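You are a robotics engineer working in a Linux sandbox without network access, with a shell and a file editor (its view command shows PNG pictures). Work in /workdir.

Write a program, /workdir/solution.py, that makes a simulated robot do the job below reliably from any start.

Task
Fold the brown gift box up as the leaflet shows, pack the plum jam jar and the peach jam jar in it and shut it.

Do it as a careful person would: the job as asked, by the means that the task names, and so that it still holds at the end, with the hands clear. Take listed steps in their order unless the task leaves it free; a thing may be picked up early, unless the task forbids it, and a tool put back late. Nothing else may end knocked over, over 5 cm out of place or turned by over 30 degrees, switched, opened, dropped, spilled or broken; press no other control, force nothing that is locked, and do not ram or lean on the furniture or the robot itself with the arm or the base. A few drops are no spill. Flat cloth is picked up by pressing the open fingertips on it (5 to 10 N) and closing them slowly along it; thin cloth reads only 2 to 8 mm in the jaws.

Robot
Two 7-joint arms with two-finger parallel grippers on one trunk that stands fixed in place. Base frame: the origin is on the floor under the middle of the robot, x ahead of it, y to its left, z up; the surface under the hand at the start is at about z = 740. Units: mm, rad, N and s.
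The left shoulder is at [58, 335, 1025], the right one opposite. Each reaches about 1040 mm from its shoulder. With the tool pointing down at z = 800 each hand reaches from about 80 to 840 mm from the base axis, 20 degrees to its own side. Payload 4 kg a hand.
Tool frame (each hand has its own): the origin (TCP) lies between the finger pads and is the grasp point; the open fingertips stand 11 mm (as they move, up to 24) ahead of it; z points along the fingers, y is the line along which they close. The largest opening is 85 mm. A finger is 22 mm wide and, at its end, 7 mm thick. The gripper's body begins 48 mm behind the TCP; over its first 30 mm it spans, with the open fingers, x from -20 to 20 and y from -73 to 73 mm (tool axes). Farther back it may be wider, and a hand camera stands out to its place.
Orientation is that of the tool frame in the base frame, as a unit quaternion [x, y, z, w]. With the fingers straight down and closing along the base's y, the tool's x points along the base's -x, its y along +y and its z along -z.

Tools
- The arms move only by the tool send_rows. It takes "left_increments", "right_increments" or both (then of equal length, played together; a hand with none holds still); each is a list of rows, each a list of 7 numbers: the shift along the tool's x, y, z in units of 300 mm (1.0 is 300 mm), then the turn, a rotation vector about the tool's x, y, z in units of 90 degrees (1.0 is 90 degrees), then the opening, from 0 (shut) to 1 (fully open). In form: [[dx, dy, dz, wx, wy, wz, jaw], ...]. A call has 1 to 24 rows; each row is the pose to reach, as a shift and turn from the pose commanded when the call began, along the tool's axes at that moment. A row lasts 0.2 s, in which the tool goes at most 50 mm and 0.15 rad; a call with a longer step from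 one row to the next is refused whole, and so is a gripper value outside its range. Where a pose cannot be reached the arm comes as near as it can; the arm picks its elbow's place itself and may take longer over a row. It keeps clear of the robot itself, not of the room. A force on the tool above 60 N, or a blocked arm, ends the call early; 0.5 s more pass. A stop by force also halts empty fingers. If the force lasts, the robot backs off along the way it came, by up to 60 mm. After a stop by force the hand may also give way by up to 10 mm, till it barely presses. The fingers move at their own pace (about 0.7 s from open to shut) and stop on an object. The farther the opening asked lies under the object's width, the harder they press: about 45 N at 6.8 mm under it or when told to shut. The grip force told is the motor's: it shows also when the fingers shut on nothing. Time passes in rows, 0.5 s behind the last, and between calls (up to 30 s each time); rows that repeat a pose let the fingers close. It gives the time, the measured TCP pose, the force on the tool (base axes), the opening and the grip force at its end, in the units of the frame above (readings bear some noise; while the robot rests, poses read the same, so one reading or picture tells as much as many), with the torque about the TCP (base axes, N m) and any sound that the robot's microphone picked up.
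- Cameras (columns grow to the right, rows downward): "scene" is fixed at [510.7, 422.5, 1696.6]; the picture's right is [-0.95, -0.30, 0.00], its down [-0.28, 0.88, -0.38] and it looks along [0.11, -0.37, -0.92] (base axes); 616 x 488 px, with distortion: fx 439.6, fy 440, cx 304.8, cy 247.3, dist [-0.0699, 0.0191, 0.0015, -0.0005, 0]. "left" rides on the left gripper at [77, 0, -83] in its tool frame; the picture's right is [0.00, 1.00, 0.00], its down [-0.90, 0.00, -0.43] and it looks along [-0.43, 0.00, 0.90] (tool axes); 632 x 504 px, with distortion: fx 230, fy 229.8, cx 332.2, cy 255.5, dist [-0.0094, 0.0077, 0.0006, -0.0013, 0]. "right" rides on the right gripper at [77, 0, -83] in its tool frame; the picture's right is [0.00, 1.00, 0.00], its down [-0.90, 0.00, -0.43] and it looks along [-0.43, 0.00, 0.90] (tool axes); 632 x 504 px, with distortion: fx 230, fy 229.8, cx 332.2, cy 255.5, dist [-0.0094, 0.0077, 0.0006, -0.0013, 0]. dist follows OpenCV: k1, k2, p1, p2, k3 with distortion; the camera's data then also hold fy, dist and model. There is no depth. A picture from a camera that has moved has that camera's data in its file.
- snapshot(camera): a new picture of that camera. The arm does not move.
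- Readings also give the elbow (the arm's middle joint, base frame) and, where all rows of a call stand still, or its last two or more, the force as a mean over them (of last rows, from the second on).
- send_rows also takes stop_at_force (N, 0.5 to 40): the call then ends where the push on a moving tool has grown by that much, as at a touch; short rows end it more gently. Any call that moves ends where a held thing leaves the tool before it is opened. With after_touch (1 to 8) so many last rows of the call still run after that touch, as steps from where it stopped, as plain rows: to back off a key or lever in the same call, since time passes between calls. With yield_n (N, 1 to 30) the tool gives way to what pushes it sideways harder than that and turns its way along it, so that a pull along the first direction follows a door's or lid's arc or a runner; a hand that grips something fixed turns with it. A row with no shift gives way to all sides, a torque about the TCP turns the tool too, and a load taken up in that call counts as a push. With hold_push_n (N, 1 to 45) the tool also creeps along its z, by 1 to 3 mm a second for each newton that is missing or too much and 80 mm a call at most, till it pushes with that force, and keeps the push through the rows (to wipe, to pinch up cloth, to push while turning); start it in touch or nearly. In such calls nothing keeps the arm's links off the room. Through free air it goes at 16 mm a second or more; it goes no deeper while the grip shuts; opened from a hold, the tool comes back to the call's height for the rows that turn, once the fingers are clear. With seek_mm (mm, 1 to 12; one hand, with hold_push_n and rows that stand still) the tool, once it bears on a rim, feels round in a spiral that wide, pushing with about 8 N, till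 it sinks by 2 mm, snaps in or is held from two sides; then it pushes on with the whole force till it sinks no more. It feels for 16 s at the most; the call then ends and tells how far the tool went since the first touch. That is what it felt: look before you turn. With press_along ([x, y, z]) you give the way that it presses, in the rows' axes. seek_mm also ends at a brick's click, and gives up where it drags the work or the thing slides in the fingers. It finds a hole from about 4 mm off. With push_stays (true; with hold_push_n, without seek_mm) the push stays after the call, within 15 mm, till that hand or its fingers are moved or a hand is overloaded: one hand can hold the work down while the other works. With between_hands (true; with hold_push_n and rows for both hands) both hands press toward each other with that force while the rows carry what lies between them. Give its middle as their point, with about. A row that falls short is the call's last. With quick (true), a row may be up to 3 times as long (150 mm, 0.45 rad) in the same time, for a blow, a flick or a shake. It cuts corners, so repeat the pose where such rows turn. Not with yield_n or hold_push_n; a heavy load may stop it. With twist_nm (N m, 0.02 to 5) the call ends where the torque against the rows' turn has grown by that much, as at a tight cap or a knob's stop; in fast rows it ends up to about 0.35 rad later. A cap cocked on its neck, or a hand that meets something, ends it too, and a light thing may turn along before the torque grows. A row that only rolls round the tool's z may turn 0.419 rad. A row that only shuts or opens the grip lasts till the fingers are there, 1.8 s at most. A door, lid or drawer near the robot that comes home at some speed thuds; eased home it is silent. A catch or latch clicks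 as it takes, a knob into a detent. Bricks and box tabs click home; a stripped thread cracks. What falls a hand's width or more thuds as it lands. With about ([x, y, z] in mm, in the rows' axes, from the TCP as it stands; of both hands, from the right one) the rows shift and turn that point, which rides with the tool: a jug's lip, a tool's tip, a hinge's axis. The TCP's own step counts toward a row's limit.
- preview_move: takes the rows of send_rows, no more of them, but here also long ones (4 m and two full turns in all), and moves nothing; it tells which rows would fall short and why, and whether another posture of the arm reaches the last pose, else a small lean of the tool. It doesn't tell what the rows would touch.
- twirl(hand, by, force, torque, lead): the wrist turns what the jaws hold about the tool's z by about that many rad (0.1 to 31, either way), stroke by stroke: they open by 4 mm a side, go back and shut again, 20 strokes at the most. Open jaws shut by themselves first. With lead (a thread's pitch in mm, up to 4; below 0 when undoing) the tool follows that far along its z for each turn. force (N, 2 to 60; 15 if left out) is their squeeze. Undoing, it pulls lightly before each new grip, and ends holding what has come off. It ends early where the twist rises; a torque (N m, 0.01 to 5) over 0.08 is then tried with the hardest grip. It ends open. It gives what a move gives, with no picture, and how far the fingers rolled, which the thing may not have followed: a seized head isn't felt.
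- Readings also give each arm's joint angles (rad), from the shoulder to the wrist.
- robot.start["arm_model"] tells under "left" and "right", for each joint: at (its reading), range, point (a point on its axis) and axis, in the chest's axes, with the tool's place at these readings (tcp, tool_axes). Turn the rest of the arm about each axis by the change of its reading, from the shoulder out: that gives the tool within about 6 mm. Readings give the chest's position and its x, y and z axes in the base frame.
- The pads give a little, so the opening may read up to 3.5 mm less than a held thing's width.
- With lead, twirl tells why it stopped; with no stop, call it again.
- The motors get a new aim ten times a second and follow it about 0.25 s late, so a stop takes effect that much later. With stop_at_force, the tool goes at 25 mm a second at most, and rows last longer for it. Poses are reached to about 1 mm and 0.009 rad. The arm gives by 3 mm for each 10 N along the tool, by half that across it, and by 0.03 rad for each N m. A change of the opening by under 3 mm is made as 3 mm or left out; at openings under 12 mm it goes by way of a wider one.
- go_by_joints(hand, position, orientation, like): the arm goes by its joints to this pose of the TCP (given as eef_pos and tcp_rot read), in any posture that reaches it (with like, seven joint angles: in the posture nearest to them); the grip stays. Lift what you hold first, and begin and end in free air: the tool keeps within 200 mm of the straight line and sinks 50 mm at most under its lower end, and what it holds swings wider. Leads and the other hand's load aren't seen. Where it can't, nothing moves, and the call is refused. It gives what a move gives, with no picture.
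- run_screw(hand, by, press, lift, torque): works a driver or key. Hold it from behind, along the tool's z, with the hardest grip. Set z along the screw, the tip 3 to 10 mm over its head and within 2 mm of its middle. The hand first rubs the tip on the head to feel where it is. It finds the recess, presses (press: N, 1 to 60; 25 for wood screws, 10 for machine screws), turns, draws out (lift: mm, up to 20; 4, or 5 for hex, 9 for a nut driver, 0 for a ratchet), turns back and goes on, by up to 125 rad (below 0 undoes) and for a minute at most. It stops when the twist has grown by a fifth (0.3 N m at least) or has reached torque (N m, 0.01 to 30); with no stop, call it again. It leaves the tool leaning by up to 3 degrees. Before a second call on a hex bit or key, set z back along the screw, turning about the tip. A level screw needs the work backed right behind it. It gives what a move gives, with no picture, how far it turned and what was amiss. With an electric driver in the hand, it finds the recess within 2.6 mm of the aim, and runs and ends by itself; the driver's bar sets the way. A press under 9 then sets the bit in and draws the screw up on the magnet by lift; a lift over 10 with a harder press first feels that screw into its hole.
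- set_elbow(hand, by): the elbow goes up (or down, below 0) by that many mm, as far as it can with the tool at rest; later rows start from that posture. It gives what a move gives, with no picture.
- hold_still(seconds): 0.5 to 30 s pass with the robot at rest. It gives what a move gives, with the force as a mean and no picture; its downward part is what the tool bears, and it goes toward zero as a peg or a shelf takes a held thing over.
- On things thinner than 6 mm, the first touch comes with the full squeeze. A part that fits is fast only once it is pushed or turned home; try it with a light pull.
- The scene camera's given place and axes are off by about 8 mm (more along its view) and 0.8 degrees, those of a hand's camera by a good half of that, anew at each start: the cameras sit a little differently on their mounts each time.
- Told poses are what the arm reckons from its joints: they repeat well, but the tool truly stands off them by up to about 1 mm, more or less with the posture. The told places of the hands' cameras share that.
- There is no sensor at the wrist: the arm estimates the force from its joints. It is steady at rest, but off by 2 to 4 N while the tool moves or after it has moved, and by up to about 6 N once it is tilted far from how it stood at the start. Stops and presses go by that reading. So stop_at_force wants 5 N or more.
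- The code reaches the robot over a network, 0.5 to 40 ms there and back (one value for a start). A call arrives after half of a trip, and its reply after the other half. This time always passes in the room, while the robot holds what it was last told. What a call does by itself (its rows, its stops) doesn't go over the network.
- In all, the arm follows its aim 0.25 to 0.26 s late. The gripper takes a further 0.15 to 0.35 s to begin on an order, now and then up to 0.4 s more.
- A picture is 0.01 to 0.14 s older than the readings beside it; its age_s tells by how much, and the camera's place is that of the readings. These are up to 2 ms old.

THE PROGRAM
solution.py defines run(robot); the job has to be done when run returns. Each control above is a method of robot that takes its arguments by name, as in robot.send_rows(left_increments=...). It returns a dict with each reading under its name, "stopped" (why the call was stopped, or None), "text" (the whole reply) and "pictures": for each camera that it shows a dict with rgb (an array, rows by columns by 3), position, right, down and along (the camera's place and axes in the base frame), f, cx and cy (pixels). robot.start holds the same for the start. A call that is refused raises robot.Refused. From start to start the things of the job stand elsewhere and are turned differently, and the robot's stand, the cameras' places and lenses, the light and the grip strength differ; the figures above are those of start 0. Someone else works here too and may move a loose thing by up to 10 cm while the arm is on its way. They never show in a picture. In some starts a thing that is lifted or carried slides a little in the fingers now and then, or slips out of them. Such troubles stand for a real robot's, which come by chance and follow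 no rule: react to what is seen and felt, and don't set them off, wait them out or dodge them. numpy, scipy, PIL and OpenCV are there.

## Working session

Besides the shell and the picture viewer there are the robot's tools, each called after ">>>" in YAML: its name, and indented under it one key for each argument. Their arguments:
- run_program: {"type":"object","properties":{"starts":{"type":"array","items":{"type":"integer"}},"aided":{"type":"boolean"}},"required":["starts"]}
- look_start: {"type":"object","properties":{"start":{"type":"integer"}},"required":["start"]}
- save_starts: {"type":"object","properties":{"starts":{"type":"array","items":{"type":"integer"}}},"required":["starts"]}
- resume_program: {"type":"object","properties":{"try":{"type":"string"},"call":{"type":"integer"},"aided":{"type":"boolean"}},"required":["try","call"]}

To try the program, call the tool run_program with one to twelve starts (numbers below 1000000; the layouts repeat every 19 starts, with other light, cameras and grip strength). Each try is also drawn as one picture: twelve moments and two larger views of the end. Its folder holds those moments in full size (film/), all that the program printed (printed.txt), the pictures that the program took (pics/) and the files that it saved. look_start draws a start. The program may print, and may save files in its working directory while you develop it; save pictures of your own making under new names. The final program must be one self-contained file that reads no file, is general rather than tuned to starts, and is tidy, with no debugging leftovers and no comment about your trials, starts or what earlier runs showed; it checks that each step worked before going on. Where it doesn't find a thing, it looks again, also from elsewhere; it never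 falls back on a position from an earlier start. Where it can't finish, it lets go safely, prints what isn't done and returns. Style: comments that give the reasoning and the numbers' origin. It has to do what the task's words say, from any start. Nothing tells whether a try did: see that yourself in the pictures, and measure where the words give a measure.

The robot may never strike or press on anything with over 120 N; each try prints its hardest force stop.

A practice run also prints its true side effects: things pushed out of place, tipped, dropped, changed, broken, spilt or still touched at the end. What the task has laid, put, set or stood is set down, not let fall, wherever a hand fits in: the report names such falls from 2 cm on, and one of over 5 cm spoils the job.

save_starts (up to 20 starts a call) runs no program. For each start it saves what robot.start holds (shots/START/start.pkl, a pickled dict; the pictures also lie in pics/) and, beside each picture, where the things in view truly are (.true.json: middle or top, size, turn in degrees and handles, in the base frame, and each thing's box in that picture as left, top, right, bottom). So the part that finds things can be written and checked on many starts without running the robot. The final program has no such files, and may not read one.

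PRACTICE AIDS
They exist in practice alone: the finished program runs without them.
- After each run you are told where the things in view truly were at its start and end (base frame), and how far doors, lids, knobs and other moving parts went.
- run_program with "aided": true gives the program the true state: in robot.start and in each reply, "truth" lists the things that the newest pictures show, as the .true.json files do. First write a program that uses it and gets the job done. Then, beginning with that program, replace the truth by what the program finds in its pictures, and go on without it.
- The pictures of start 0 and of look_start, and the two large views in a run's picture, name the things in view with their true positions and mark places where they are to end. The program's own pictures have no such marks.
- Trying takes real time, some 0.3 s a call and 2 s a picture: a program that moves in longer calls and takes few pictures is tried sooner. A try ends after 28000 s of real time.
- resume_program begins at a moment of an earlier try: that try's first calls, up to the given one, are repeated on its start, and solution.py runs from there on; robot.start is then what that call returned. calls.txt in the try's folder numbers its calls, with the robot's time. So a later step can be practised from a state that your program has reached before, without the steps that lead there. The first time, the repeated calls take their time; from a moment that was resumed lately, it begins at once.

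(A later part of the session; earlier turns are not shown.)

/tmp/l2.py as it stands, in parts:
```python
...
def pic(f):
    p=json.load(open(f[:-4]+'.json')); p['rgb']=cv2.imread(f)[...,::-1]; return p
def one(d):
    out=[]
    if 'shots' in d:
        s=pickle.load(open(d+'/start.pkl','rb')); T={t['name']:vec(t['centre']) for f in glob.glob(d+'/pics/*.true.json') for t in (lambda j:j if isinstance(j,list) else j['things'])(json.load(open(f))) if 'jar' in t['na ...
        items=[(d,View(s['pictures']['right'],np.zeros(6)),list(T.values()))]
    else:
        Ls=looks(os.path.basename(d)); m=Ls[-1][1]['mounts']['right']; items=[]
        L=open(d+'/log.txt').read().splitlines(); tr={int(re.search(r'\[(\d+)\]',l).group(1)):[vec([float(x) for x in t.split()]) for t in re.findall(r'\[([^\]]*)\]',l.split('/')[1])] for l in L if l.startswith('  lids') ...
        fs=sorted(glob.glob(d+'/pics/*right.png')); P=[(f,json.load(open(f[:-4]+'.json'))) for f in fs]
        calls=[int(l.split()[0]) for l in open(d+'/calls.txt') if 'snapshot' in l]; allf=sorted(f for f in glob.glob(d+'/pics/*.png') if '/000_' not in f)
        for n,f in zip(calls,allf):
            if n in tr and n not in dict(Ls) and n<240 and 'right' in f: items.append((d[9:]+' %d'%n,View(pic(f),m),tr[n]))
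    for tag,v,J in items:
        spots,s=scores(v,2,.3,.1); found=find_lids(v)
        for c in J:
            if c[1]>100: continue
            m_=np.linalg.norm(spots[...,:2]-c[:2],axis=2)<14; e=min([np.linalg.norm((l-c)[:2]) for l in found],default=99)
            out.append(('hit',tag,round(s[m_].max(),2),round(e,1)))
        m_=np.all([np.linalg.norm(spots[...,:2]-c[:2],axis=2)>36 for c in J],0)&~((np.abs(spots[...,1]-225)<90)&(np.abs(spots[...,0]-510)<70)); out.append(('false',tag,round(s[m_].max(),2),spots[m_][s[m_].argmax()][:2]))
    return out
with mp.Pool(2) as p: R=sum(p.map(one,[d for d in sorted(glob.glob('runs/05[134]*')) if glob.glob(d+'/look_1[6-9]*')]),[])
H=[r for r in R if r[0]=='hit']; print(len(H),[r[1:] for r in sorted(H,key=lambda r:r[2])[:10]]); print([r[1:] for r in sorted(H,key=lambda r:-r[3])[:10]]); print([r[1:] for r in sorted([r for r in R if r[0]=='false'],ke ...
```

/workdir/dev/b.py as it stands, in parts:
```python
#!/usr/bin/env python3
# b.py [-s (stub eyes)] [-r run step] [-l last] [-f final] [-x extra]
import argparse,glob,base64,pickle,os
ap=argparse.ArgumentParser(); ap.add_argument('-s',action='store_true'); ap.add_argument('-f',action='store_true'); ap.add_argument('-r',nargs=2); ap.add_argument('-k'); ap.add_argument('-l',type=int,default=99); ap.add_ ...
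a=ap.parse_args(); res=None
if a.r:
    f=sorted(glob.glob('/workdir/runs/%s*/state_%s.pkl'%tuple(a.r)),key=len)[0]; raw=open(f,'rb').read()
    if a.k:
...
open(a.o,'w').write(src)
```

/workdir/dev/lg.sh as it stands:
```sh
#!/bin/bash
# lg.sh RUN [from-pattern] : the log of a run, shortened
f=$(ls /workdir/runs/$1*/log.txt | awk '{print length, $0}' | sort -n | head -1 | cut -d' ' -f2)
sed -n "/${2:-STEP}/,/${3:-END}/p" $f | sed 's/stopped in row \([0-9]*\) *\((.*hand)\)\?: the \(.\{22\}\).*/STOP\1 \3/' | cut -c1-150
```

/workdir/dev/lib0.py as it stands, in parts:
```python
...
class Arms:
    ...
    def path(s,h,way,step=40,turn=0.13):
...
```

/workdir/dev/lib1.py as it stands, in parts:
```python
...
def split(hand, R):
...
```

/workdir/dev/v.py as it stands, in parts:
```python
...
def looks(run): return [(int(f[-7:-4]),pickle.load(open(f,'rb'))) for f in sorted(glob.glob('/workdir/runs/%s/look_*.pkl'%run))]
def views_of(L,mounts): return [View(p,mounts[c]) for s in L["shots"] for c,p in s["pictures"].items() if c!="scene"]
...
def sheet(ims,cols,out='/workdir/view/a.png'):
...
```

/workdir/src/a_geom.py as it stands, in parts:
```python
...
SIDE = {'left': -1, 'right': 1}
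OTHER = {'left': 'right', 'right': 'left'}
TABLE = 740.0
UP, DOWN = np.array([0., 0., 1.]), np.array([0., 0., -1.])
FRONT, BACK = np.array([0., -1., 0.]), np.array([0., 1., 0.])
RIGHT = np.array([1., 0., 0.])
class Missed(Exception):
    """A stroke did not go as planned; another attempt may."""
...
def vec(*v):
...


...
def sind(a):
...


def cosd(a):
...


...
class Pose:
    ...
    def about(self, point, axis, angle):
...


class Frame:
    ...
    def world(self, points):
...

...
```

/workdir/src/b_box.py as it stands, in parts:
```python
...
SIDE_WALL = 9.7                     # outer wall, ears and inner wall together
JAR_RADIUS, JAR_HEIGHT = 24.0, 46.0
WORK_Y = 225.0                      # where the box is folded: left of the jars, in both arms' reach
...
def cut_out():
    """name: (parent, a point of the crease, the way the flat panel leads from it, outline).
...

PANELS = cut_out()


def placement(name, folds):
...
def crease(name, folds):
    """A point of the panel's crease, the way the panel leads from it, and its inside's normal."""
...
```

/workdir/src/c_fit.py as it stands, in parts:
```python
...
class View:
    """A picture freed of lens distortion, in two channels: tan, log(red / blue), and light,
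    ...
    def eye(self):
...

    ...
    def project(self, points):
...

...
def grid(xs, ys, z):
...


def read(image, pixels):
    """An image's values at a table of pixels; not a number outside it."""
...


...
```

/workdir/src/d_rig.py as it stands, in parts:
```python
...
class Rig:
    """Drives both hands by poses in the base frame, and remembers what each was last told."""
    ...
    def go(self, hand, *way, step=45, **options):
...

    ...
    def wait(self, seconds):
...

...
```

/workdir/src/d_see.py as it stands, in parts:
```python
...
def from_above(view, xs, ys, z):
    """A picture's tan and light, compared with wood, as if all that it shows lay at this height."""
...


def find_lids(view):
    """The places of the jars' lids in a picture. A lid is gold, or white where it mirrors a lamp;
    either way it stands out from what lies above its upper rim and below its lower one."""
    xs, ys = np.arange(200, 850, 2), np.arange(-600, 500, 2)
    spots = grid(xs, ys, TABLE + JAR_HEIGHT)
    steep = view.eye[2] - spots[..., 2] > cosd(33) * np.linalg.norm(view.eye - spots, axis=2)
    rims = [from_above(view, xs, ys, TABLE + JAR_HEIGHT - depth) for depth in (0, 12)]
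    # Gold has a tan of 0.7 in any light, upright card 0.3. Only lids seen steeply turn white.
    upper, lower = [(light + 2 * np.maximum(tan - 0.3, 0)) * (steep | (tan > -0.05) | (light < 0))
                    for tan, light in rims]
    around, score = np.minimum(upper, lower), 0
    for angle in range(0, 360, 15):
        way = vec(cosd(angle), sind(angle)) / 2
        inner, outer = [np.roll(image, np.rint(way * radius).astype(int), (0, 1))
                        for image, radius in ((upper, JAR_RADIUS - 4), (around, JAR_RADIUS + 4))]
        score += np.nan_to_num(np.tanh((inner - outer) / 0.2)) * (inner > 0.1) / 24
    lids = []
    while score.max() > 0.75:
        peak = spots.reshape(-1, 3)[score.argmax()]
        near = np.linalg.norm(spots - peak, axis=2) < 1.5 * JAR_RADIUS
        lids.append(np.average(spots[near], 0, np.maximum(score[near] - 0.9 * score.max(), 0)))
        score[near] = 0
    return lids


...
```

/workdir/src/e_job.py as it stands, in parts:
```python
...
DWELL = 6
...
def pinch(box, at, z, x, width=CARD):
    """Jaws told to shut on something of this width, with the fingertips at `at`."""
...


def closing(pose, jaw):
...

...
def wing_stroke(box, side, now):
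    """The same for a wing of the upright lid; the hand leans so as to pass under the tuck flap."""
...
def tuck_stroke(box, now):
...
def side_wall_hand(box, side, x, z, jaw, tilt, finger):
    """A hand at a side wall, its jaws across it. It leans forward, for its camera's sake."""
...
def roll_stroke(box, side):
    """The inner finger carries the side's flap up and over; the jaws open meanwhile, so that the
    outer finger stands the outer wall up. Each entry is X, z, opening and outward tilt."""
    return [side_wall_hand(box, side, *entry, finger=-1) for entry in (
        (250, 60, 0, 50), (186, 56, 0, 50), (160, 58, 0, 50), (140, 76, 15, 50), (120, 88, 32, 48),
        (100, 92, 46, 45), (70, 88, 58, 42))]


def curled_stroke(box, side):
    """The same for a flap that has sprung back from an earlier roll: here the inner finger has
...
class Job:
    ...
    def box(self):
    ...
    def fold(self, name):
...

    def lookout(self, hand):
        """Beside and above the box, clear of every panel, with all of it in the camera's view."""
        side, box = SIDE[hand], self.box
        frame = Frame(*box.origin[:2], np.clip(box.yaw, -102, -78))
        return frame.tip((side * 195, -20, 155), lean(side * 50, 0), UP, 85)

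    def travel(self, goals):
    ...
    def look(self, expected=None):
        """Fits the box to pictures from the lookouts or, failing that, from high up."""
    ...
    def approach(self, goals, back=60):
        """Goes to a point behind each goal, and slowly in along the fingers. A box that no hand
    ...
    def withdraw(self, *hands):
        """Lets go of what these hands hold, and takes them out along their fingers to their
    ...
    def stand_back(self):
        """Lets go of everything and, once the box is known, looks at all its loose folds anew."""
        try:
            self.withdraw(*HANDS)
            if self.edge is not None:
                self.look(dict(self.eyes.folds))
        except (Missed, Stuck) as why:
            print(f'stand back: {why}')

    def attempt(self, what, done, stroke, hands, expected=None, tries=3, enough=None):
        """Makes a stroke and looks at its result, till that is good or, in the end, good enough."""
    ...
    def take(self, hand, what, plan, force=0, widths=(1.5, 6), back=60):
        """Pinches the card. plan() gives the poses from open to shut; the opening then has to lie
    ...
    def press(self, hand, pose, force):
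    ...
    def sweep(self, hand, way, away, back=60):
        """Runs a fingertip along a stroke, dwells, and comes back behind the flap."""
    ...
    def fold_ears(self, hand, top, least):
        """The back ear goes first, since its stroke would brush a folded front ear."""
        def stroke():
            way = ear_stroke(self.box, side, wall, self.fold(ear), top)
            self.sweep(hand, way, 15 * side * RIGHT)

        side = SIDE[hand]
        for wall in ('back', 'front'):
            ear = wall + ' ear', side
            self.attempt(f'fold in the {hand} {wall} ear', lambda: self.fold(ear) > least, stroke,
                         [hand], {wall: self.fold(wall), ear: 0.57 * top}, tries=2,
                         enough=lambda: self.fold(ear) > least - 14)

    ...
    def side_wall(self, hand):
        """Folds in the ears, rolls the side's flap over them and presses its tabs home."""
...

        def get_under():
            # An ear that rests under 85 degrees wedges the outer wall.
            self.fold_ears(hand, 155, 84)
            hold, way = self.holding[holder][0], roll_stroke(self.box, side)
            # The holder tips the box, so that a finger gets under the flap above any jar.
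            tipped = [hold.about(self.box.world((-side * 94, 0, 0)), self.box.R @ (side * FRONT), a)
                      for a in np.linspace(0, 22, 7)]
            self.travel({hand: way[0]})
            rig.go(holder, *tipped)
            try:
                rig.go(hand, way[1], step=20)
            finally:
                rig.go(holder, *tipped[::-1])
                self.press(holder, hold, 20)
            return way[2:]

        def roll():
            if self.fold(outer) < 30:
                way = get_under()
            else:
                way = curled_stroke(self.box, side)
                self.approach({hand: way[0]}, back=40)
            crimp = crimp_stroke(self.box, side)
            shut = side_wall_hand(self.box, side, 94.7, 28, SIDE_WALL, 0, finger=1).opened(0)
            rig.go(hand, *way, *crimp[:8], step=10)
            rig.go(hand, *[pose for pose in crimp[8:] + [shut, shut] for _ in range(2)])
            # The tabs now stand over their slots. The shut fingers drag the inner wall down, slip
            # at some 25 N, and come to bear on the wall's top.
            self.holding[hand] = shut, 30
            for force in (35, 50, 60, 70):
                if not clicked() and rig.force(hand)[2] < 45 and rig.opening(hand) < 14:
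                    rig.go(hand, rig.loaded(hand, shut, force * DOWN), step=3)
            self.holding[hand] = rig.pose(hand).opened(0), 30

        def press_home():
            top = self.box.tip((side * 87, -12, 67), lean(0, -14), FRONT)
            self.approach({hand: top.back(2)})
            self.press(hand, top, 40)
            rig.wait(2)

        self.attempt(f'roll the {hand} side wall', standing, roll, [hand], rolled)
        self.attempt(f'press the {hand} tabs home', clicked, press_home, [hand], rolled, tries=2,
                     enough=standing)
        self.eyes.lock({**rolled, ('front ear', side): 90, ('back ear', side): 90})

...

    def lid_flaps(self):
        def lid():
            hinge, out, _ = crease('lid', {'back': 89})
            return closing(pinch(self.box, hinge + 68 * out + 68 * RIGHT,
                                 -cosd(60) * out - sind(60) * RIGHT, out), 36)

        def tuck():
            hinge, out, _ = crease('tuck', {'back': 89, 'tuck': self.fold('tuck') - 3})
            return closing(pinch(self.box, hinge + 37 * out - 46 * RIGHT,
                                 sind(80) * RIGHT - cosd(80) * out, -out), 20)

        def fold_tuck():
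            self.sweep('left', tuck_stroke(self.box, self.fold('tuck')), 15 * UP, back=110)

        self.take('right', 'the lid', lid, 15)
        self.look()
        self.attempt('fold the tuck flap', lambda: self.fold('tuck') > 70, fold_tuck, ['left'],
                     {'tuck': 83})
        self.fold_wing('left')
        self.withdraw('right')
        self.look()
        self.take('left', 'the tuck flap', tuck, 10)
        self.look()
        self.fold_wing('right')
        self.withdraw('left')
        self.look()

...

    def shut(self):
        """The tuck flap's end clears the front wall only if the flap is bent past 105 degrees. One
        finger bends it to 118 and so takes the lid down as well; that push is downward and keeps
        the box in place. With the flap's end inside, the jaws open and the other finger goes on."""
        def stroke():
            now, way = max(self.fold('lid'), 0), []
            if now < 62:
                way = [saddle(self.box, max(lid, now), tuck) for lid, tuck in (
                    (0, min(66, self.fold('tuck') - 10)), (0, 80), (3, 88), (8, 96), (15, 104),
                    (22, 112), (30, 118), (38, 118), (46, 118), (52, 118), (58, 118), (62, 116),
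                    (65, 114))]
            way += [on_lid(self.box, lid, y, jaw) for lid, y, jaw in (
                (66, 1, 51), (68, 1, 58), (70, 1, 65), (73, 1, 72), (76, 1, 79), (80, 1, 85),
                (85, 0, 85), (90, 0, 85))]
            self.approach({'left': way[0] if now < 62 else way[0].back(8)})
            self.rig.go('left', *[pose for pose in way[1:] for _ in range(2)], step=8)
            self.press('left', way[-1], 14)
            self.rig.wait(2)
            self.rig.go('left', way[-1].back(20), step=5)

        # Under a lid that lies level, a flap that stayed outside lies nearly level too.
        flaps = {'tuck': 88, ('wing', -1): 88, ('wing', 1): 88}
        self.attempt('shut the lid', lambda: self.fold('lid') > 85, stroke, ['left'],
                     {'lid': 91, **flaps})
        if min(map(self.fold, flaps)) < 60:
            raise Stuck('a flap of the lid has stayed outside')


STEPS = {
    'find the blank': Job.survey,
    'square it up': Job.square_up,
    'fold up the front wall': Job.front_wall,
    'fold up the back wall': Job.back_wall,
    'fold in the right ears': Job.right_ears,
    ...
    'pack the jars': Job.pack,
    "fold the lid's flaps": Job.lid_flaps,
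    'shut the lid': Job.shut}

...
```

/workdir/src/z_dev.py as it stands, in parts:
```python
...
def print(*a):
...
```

View /workdir/view/a.png

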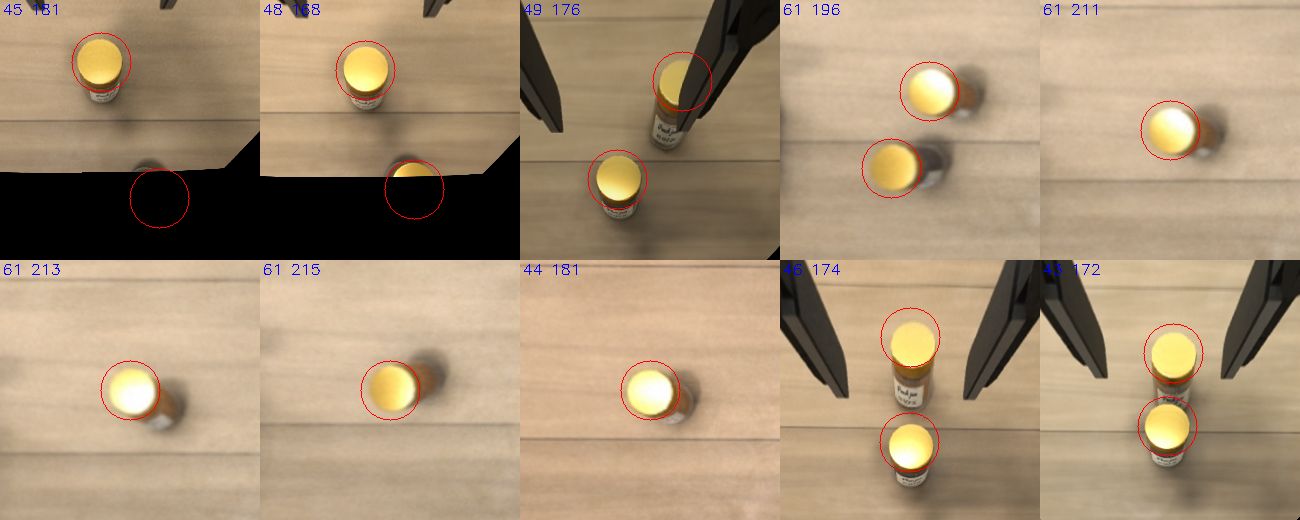

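```bash
cd /workdir && cat > /tmp/l4.py <<'E'
src=open('/tmp/l2.py').read(); exec(src[:src.index('def one')])
def scores(view,steepa,ri,ro,soft,k,cap):
    xs, ys = np.arange(200, 850, 2), np.arange(-600, 500, 2)
    spots = grid(xs, ys, TABLE + JAR_HEIGHT)
    steep = view.eye[2] - spots[..., 2] > cosd(steepa) * np.linalg.norm(view.eye - spots, axis=2)
    rims = [from_above(view, xs, ys, TABLE + JAR_HEIGHT - depth) for depth in (0, 12)]
    upper, lower = [np.minimum(cap,light + k*np.maximum(tan - .3, 0)) * (steep | (tan > -0.05) | (light < 0)) for tan, light in rims]
    around, score = np.minimum(upper, lower), 0
    for angle in range(0, 360, 15):
        way = vec(cosd(angle), sind(angle)) / 2
        inner, outer = [np.roll(image, np.rint(way * radius).astype(int), (0, 1)) for image, radius in ((upper, ri), (around, ro))]
        score += np.nan_to_num(np.tanh((inner - outer) / soft)) * (inner > .1) / 24
    return spots,score
VAR=[(33,20,28,.2,2,9),(45,20,28,.2,2,9),(90,20,28,.2,2,9),(45,18,27,.2,2,9),(45,18,27,.12,2,9),(90,18,27,.12,2,9),(45,19,26,.15,2,9)]
def one(d):
    out=[]; Ls=looks(os.path.basename(d)); M=Ls[-1][1]['mounts']; items=[]
    L=open(d+'/log.txt').read().splitlines(); tr={int(re.search(r'\[(\d+)\]',l).group(1)):[vec([float(x) for x in t.split()]) for t in re.findall(r'\[([^\]]*)\]',l.split('/')[1])] for l in L if l.startswith('  lids')}
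    calls=[int(l.split()[0]) for l in open(d+'/calls.txt') if 'snapshot' in l]; allf=sorted(f for f in glob.glob(d+'/pics/*.png') if '/000_' not in f)
    for n,f in zip(calls,allf):
        if n<240 and (n in tr or n+1 in tr and n+1 in dict(Ls)): items.append(('%s %d'%(d[14:],n),View(pic(f),M['right' if 'right' in f else 'left']),tr.get(n) or tr[n+1],n in dict(Ls) or n+1 in dict(Ls)))
    n,L=Ls[0]
    if L.get('jars'): items.append(('%s %d'%(d[14:],n),views_of(L,M)[1],list(L['jars'].values()),False))
    for tag,v,J,inside in items:
        if tag in ('45 181','48 168','49 176'): continue
        for var in VAR:
            spots,s=scores(v,*var)
            for c in J:
                if (c[1]>100)!=inside: continue
                m_=np.linalg.norm(spots[...,:2]-c[:2],axis=2)<18; e=np.linalg.norm((np.average(spots[m_],0,np.maximum(s[m_]-.9*s[m_].max(),1e-9))-c)[:2])
                out.append((var,'hit',tag,round(float(s[m_].max()),2),round(float(e),1)))
            m_=np.all([np.linalg.norm(spots[...,:2]-c[:2],axis=2)>36 for c in J],0); out.append((var,'false',tag,round(float(s[m_].max()),2),spots[m_][s[m_].argmax()][:2].astype(int).tolist()))
    return out
with mp.Pool(2) as p: R=sum(p.map(one,[d for d in sorted(glob.glob('runs/05[134]*')) if glob.glob(d+'/look_1[6-9]*')]),[])
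for var in VAR:
    H=[r[2:] for r in R if r[:2]==(var,'hit')]; print(var,len(H),'low',[r[:2] for r in sorted(H,key=lambda r:r[1])[:5]],'err',[r[::2] for r in sorted(H,key=lambda r:-r[2])[:3]]); print('      false',[r[2:] for r in sorted([r for r in R if r[:2]==(var,'false')],key=lambda r:-r[3])[:3]])
E
python3 /tmp/l4.py
```

```text
(33, 20, 28, 0.2, 2, 9) 226 low [('61 213', 0.54), ('61 10', 0.54), ('61 196', 0.6), ('61 211', 0.62), ('44 181', 0.75)] err [('48 183', 12.9), ('46 174', 10.8), ('61 213', 9.0)]
      false [('50 7', 0.66, [542, -192]), ('38 7', 0.64, [520, -18]), ('46 170', 0.64, [642, 20])]
(45, 20, 28, 0.2, 2, 9) 226 low [('44 181', 0.75), ('46 174', 0.76), ('61 213', 0.76), ('61 215', 0.76), ('43 172', 0.77)] err [('48 183', 12.9), ('46 174', 10.8), ('40 175', 8.4)]
      false [('50 7', 0.66, [542, -192]), ('38 7', 0.64, [520, -18]), ('46 170', 0.64, [642, 20])]
(90, 20, 28, 0.2, 2, 9) 226 low [('44 181', 0.75), ('46 174', 0.76), ('61 213', 0.76), ('61 215', 0.76), ('43 172', 0.77)] err [('48 183', 12.9), ('46 174', 10.9), ('40 175', 8.4)]
      false [('52 226', 0.94, [720, 250]), ('44 183', 0.93, [774, 90]), ('47 169', 0.93, [772, 166])]
(45, 18, 27, 0.2, 2, 9) 226 low [('46 174', 0.76), ('43 172', 0.82), ('39 166', 0.85), ('61 213', 0.85), ('41 168', 0.88)] err [('48 183', 10.7), ('40 175', 7.7), ('46 174', 7.6)]
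      false [('40 5', 0.69, [542, 14]), ('50 7', 0.69, [542, -192]), ('44 8', 0.69, [516, -56])]
(45, 18, 27, 0.12, 2, 9) 226 low [('46 174', 0.9), ('43 172', 0.92), ('39 166', 0.95), ('61 198', 0.95), ('61 213', 0.95)] err [('48 183', 10.7), ('40 175', 7.5), ('50 170', 7.3)]
      false [('50 7', 0.81, [542, -192]), ('40 5', 0.79, [542, 14]), ('46 7', 0.79, [498, -148])]
(90, 18, 27, 0.12, 2, 9) 226 low [('46 174', 0.9), ('43 172', 0.92), ('39 166', 0.95), ('61 198', 0.95), ('61 213', 0.95)] err [('48 183', 10.7), ('40 175', 7.5), ('50 170', 7.3)]
      false [('52 163', 1.0, [830, 154]), ('52 8', 1.0, [830, 158]), ('52 195', 0.99, [830, 154])]
(45, 19, 26, 0.15, 2, 9) 226 low [('46 174', 0.83), ('43 172', 0.85), ('61 198', 0.87), ('61 213', 0.89), ('39 166', 0.9)] err [('48 183', 10.6), ('46 174', 7.0), ('50 170', 7.0)]
      false [('49 5', 0.76, [608, 24]), ('40 5', 0.75, [544, 14]), ('44 8', 0.75, [518, -56])]
```

```bash
cd /workdir && python3 - <<'E'
def edit(p,pairs):
    s=open(p).read()
    for a,b in pairs:
        assert s.count(a)==1,(p,a,s.count(a))
        s=s.replace(a,b)
    open(p,'w').write(s)
edit('src/d_see.py',[("cosd(33)","cosd(45)"),("((upper, JAR_RADIUS - 4), (around, JAR_RADIUS + 4))","((upper, LID_RADIUS - 3.5), (around, LID_RADIUS + 3.5))"),("(inner - outer) / 0.2)","(inner - outer) / 0.15)"),("1.5 * JAR_RADIUS","1.6 * LID_RADIUS")])
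edit('src/b_box.py',[("JAR_RADIUS, JAR_HEIGHT = 24.0, 46.0","LID_RADIUS, JAR_HEIGHT = 22.5, 46.0")])
E
grep -n JAR_RADIUS src/*.py; cat > /tmp/l5.py <<'E'
src=open('/tmp/l2.py').read(); exec(src[:src.index('def one')])
ims=[]
for d in sorted(glob.glob('runs/05[134]*')):
    if not glob.glob(d+'/look_1[6-9]*'): continue
    Ls=looks(os.path.basename(d)); M=Ls[-1][1]['mounts']; out=[]
    L=open(d+'/log.txt').read().splitlines(); tr={int(re.search(r'\[(\d+)\]',l).group(1)):[vec([float(x) for x in t.split()]) for t in re.findall(r'\[([^\]]*)\]',l.split('/')[1])] for l in L if l.startswith('  lids')}
    calls=[int(l.split()[0]) for l in open(d+'/calls.txt') if 'snapshot' in l]; allf=sorted(f for f in glob.glob(d+'/pics/*.png') if '/000_' not in f)
    for n,f in zip(calls,allf):
        if n<230 and n in tr and n not in dict(Ls):
            v=View(pic(f),M['right']); F=find_lids(v)
            if v.eye[2]<1000:
                c=min(tr[n],key=lambda c:np.linalg.norm(c-v.eye)); l=min(F,key=lambda l:np.linalg.norm(l-c)); e=(l-c)[:2]; out.append('%d:%.0f,%.0f'%(n,*e))
                if np.linalg.norm(e)>5.5:
                    im=np.nan_to_num(read(v.rgb,v.project(grid(c[0]+np.arange(60,-60,-.5),c[1]+np.arange(60,-60,-.5),786)))); im=np.clip(im[...,::-1]-4,0,255).astype(np.uint8).copy()
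                    cv2.circle(im,(120,120),45,(0,0,255),1); cv2.circle(im,(int(120-2*e[1]),int(120-2*e[0])),45,(0,255,0),1); cv2.putText(im,'%s %d'%(d[14:],n),(2,14),0,0.5,(255,0,0),1); ims.append(im)
            out+=['FALSE%d'%n for l in F if min(np.linalg.norm((l-c)[:2]) for c in tr[n])>30]
    print(d[14:],*out,end=' | ')
sheet(ims,6)
E
python3 /tmp/l5.py
```

```text
38 181:-1,-1 196:-0,-1 | 40 175:-1,-3 190:-1,-2 | 43 172:-1,-0 187:-1,-1 | 46 174:-5,-1 189:-5,-2 | 50 170:-3,0 185:-3,1 | 39 166:-2,-1 181:-2,-1 | 41 168:0,1 183:-1,2 | 44 168:-2,-1 183:-1,-0 | 45 181:135,60 196:0,1 | 47 169:-2,-3 184:-1,-4 | 49 176:-1,-1 191:-0,-1 | 48 168:120,49 183:-9,6 185:-2,1 187:-0,1 | 51 | 52 165:-2,1 180:-5,-3 197:-5,-3 209:-5,-2 226:-4,-3 | 53 | 54 | 55 | 56 175:-1,0 190:-2,1 | 61 198:4,-1 217:2,1 | 
```

View /workdir/view/a.png

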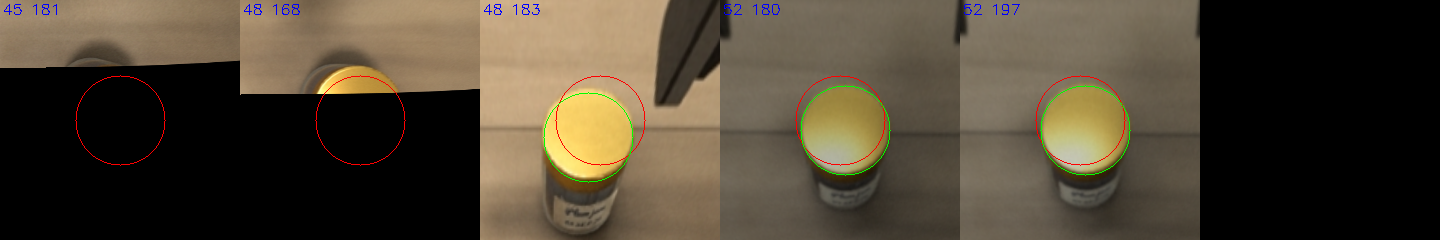

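```bash
cd /workdir && cat > dev/ed.py <<'E'
def edit(p,pairs):
    s=open(p).read()
    for a,b in pairs:
        assert s.count(a)==1,(p,a,s.count(a))
        s=s.replace(a,b)
    open(p,'w').write(s)
def between(p,a,b,new):
    s=open(p).read(); i=s.index(a); j=s.index(b,i); open(p,'w').write(s[:i]+new+s[j:])
E
python3 - <<'E'
exec(open('dev/ed.py').read()); p='src/e_job.py'
edit(p,[('''"""The back ear goes first, since its stroke would brush a folded front ear."""''','''"""The back ear goes first, since its stroke may brush a folded front ear open again."""'''),
('''            ear = wall + ' ear', side
            self.attempt(f'fold in the {hand} {wall} ear', lambda: self.fold(ear) > least, stroke,
                         [hand], {wall: self.fold(wall), ear: 0.57 * top}, tries=2,
''','''            ear = wall + ' ear', side
            self.attempt(f'fold in the {hand} {wall} ear', lambda: self.fold(ear) > least, stroke,
                         [hand], {**self.as_before(wall, ('front ear', side)), ear: 0.57 * top},
'''),
('''    def lookout(self, hand):''','''    def as_before(self, *names):
        """Folds to be measured anew, though no stroke was meant to change them."""
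        return {name: self.fold(name) for name in names}

    def lookout(self, hand):'''),
("self.look(dict(self.eyes.folds))","self.look(self.as_before(*self.eyes.folds))"),
('''        (250, 60, 0, 50), (186, 56, 0, 50), (160, 58, 0, 50), (140, 76, 15, 50), (120, 88, 32, 48),
        (100, 92, 46, 45), (70, 88, 58, 42))]
''','''        (160, 58, 0, 50), (140, 76, 15, 50), (120, 88, 32, 48), (100, 92, 46, 45),
        (70, 88, 58, 42))]
'''),
('''    "fold the lid's flaps": Job.lid_flaps,
''','''    'fold the tuck flap': Job.tuck_flap,
    "fold in the lid's wings": Job.wings,
''')])
between(p,"        def get_under():","            crimp = crimp_stroke",'''        def shut_fingers(x, z):
            return side_wall_hand(self.box, side, x, z, 0, 50, finger=-1)

        def get_under(x, z):
            """The holder tips the box, so that the fingers get under the flap above any jar."""
            hold = self.holding[holder][0]
            tipped = [hold.about(self.box.world((-side * 94, 0, 0)), self.box.R @ (side * FRONT), a)
                      for a in np.linspace(0, 22, 7)]
            self.travel({hand: shut_fingers(250, 60)})
            rig.go(holder, *tipped)
            try:
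                rig.go(hand, shut_fingers(186, 56), shut_fingers(x, z), step=20)
            finally:
                rig.go(holder, *tipped[::-1])
                self.press(holder, hold, 20)

        def lift_curled():
            """A curled flap that has fallen flat is too short for the roll. It is bent up first."""
            get_under(128, 30)
            rig.go(hand, shut_fingers(101, 44), step=8)
            rig.wait(DWELL)
            rig.go(hand, shut_fingers(150, 30), step=12)

        def roll():
            if self.fold(outer) > 25:
                way = curled_stroke(self.box, side)
                self.approach({hand: way[0]}, back=40)
            elif self.fold(('top', side)) > 45:
                return lift_curled()
            else:
                # An ear that rests under 85 degrees wedges the outer wall.
                self.fold_ears(hand, 155, 84)
                get_under(180, 56)
                way = roll_stroke(self.box, side)
''')
edit(p,[("standing, roll, [hand], rolled)","standing, roll, [hand], rolled, tries=4)"),("get_under(180, 56)","get_under(186, 56)")])
between(p,"    def lid_flaps(self):","    def shut(self):",'''    def tuck_flap(self):
        def lid():
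            hinge, out, _ = crease('lid', {'back': 89})
            return closing(pinch(self.box, hinge + 68 * out + 68 * RIGHT,
                                 -cosd(60) * out - sind(60) * RIGHT, out), 36)

        def stroke():
            self.sweep('left', tuck_stroke(self.box, self.fold('tuck')), 15 * UP, back=110)

        self.take('right', 'the lid', lid, 15)
        self.look()
        self.attempt('fold the tuck flap', lambda: self.fold('tuck') > 70, stroke, ['left'],
                     {'tuck': 83})

    def wings(self):
        """While a wing is folded, the other hand steadies the lid, by its tuck flap if need be."""
        def tuck():
            hinge, out, _ = crease('tuck', {'back': 89, 'tuck': self.fold('tuck') - 3})
            return closing(pinch(self.box, hinge + 37 * out - side * 46 * RIGHT,
                                 side * sind(80) * RIGHT - cosd(80) * out, -out), 20)

        def stroke():
            self.sweep(hand, wing_stroke(self.box, side, self.fold(wing)), 15 * side * RIGHT)

        for hand, side in SIDE.items():
            wing, holder = ('wing', side), OTHER[hand]
            if self.fold(wing) < 84 and holder not in self.holding:
                self.take(holder, 'the tuck flap', tuck, 10)
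                self.look()
            self.attempt(f'fold in the {hand} wing', lambda: self.fold(wing) >= 84, stroke, [hand],
                         {wing: 87}, enough=lambda: self.fold(wing) > 75)
            self.withdraw(holder)
            self.look(self.as_before('tuck', *WINGS))
        if min(map(self.fold, WINGS)) < 75:
            raise Missed('a wing has opened again')

''')
edit(p,[("flaps = {'tuck': 88, ('wing', -1): 88, ('wing', 1): 88}","flaps = dict.fromkeys(('tuck', *WINGS), 88)")])
edit('src/b_box.py',[("PANELS = cut_out()\n","PANELS = cut_out()\nWINGS = ('wing', -1), ('wing', 1)\n")])
E
ls runs/054_start54/state_c1[456]*; python3 dev/b.py -r 054_start54 c154 -l 7
```

```text
runs/054_start54/state_c141.pkl
runs/054_start54/state_c154.pkl
runs/054_start54/state_c164.pkl
/workdir/runs/054_start54/state_c154.pkl call 154
```

```bash
cd /workdir && cat > /tmp/x.py <<'E'

def right_wall(job): job.side_wall('right'); job.withdraw('left'); job.look()
STEPS['lock the right wall'] = right_wall
Job.stand_back = lambda s: 1/0
E
python3 dev/b.py -r 054_start54 c154 -l 7 -x /tmp/x.py
```

```text
/workdir/runs/054_start54/state_c154.pkl call 154
```

>>> resume_program:
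  try: "054_start54"
  call: 154
  aided: true

```text
start 54: the program ran to its end; ended at 473 s after 26 calls; force stops 0; side effects: none; picture: runs/055_start54/film.png
truly, at the start (base frame, mm): brown gift box middle [502.0, 161.0, 741.0], turned -128.0 degrees; plum jam jar middle [475.0, -194.0, 763.0], turned -75.0 degrees; brown gift box inside top [505.0, 158.0, 743.0], turned -128.0 degrees; peach jam jar middle [595.0, -191.0, 763.0], turned -113.0 degrees; brown gift box front wall middle [434.0, 213.0, 741.0], turned to 0.0 degrees (shut 90.0, open 0.0); brown gift box left outer wall middle [578.0, 260.0, 741.0], turned to -0.0 degrees (shut 90.0, open 0.0); brown gift box left front ear middle [504.0, 302.0, 741.0], turned to -0.0 degrees (shut 90.0, open 0.0); brown gift box back wall middle [570.0, 109.0, 741.0], turned to -0.0 degrees (shut 90.0, open 0.0); brown gift box left wall top middle [599.0, 287.0, 741.0], turned to 0.0 degrees (shut 90.0, open 0.0); brown gift box left back ear middle [638.0, 200.0, 741.0], turned to 0.0 degrees (shut 90.0, open 0.0); brown gift box left inner wall middle [620.0, 315.0, 741.0], turned to 0.0 degrees (shut 90.0, open 0.0); brown gift box right front ear middle [366.0, 122.0, 741.0], turned to -0.0 degrees (shut 90.0, open 0.0); brown gift box right outer wall middle [425.0, 61.0, 741.0], turned to -0.0 degrees (shut 90.0, open 0.0); brown gift box right back ear middle [499.0, 19.0, 741.0], turned to 0.0 degrees (shut 90.0, open 0.0); brown gift box right wall top middle [404.0, 34.0, 741.0], turned to 0.0 degrees (shut 90.0, open 0.0); brown gift box lid middle [636.0, 57.0, 741.0], turned to -0.0 degrees (shut 90.0, open 0.0)
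truly, at the end (base frame, mm): brown gift box middle [489.0, 226.0, 741.0], turned -90.0 degrees; plum jam jar middle [475.0, -194.0, 763.0], turned -75.0 degrees; brown gift box inside top [493.0, 226.0, 743.0], turned -90.0 degrees; peach jam jar middle [595.0, -191.0, 763.0], turned -113.0 degrees; brown gift box right lid wing middle [545.0, 121.0, 857.0], turned to 0.0 degrees (shut 90.0, open 0.0); brown gift box left lid wing middle [544.0, 332.0, 857.0], turned to 0.0 degrees (shut 90.0, open 0.0); brown gift box right wall top middle [490.0, 136.0, 805.0], turned to 82.9 degrees (shut 90.0, open 0.0); brown gift box left wall top middle [489.0, 316.0, 805.0], turned to 84.7 degrees (shut 90.0, open 0.0); brown gift box right outer wall middle [490.0, 132.0, 773.0], turned to 89.6 degrees (shut 90.0, open 0.0); brown gift box left outer wall middle [489.0, 319.0, 773.0], turned to 89.6 degrees (shut 90.0, open 0.0); brown gift box right front ear middle [460.0, 136.0, 772.0], turned to 89.5 degrees (shut 90.0, open 0.0); brown gift box left front ear middle [458.0, 316.0, 772.0], turned to 89.5 degrees (shut 90.0, open 0.0); brown gift box right inner wall middle [490.0, 140.0, 774.0], turned to 96.4 degrees (shut 90.0, open 0.0); brown gift box left inner wall middle [489.0, 312.0, 774.0], turned to 94.6 degrees (shut 90.0, open 0.0); brown gift box right back ear middle [521.0, 136.0, 772.0], turned to 89.5 degrees (shut 90.0, open 0.0); brown gift box left back ear middle [519.0, 316.0, 772.0], turned to 89.5 degrees (shut 90.0, open 0.0)
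truly, parts that move: brown gift box front wall turns from 90 (shut) to 0 (open) degrees: 0 at the start, 0 to 136.6 on the way, 89.6 at the end; brown gift box left outer wall turns from 90 (shut) to 0 (open) degrees: -0 at the start, -0 to 90.4 on the way, 89.6 at the end; brown gift box left front ear turns from 90 (shut) to 0 (open) degrees: -0 at the start, -3.9 to 150.7 on the way, 89.5 at the end; brown gift box back wall turns from 90 (shut) to 0 (open) degrees: -0 at the start, -0 to 150.4 on the way, 89.2 at the end; brown gift box left wall top turns from 90 (shut) to 0 (open) degrees: 0 at the start, 0 to 99.3 on the way, 84.7 at the end; brown gift box left back ear turns from 90 (shut) to 0 (open) degrees: 0 at the start, -37.9 to 150.8 on the way, 89.5 at the end; brown gift box left inner wall turns from 90 (shut) to 0 (open) degrees: 0 at the start, 0 to 109.1 on the way, 94.6 at the end; brown gift box right front ear turns from 90 (shut) to 0 (open) degrees: -0 at the start, -3.9 to 141.7 on the way, 89.5 at the end
The jars are packed and the box is shut.
END 472.9 clicks 2 [180]
```

```bash
cd /workdir; bash dev/lg.sh 055; cat > /tmp/x.py <<'E'

# test: left wing with the right hand on the tuck flap; shut broken off twice
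def wings(job): job.withdraw('right'); job.look(); Job_wings(job)
Job_wings = Job.wings
STEPS["fold in the lid's wings"] = wings
_go = Rig.go; CUT = [20, 14]
def go(s, hand, *way, **kw):
    if kw.get('step') == 8 and len(way) > 20 and CUT:
        n = CUT.pop(0); _go(s, hand, *way[:n if n == 20 else 34], **kw); raise Missed('test cut')
    return _go(s, hand, *way, **kw)
Rig.go = go
E
python3 dev/b.py -r 054_start56 8 -x /tmp/x.py
```

```text
STEP 6 right_wall [154] t=405
  look[167] (489 227 -89) err(-0.8 -0.2 -0.1) sh88 rO=51/50 rT=3/82 rI=102/29
   NOTE[173] heard: click, click
  look[176] (488 226 -89) err(-0.7 -0.2 0.1) sh91 rO=89/90 rT=82/83 rI=98
  look[180] (489 226 -90) err(0.2 -0.1 0.1) sh95
The jars are packed and the box is shut.
END 472.9 clicks 2 [180]
/workdir/runs/054_start56/state_8.pkl call 201
```

```bash
cd /workdir && ls && ls src dev && cat /tmp/x.py && wc -l src/*.py solution.py
```

```text
dev
pics
runs
shots
solution.py
src
start0
view
dev:
b.py
box.py
chk.py
e1.py
e10.py
e11.py
e12.py
e13.py
e14.py
e15.py
e16.py
e17.py
e18.py
e19.py
e2.py
e20.py
e3.py
e4.py
e5.py
e6.py
e7.py
e8.py
e9.py
ed.py
geo.py
last.sh
lg.sh
lib0.py
lib1.py
m.py
mk.py
mock.py
odd.py
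rp.py
s1.py
s2.py
s3.py
s4.py
sw.py
t1.py
t2.py
t3.py
t4.py
t_comp.py
t_ik.py
t_rect.py
tr.py
v.py
v1.py
v10.py
v11.py
v12.py
v13.py
v14.py
v2.py
v3.py
v4.py
v5.py
v6.py
v7.py
v8.py
v9.py
vis.py
x1.py
x2.py
z1.py

src:
a_geom.py
b_box.py
c_fit.py
d_rig.py
d_see.py
e_job.py
z_dev.py

# test: left wing with the right hand on the tuck flap; shut broken off twice
def wings(job): job.withdraw('right'); job.look(); Job_wings(job)
Job_wings = Job.wings
STEPS["fold in the lid's wings"] = wings
_go = Rig.go; CUT = [20, 14]
def go(s, hand, *way, **kw):
    if kw.get('step') == 8 and len(way) > 20 and CUT:
        n = CUT.pop(0); _go(s, hand, *way[:n if n == 20 else 34], **kw); raise Missed('test cut')
    return _go(s, hand, *way, **kw)
Rig.go = go
   121 src/a_geom.py
    60 src/b_box.py
   269 src/c_fit.py
   215 src/d_rig.py
   123 src/d_see.py
   728 src/e_job.py
   130 src/z_dev.py
  1659 solution.py
  3305 total
```

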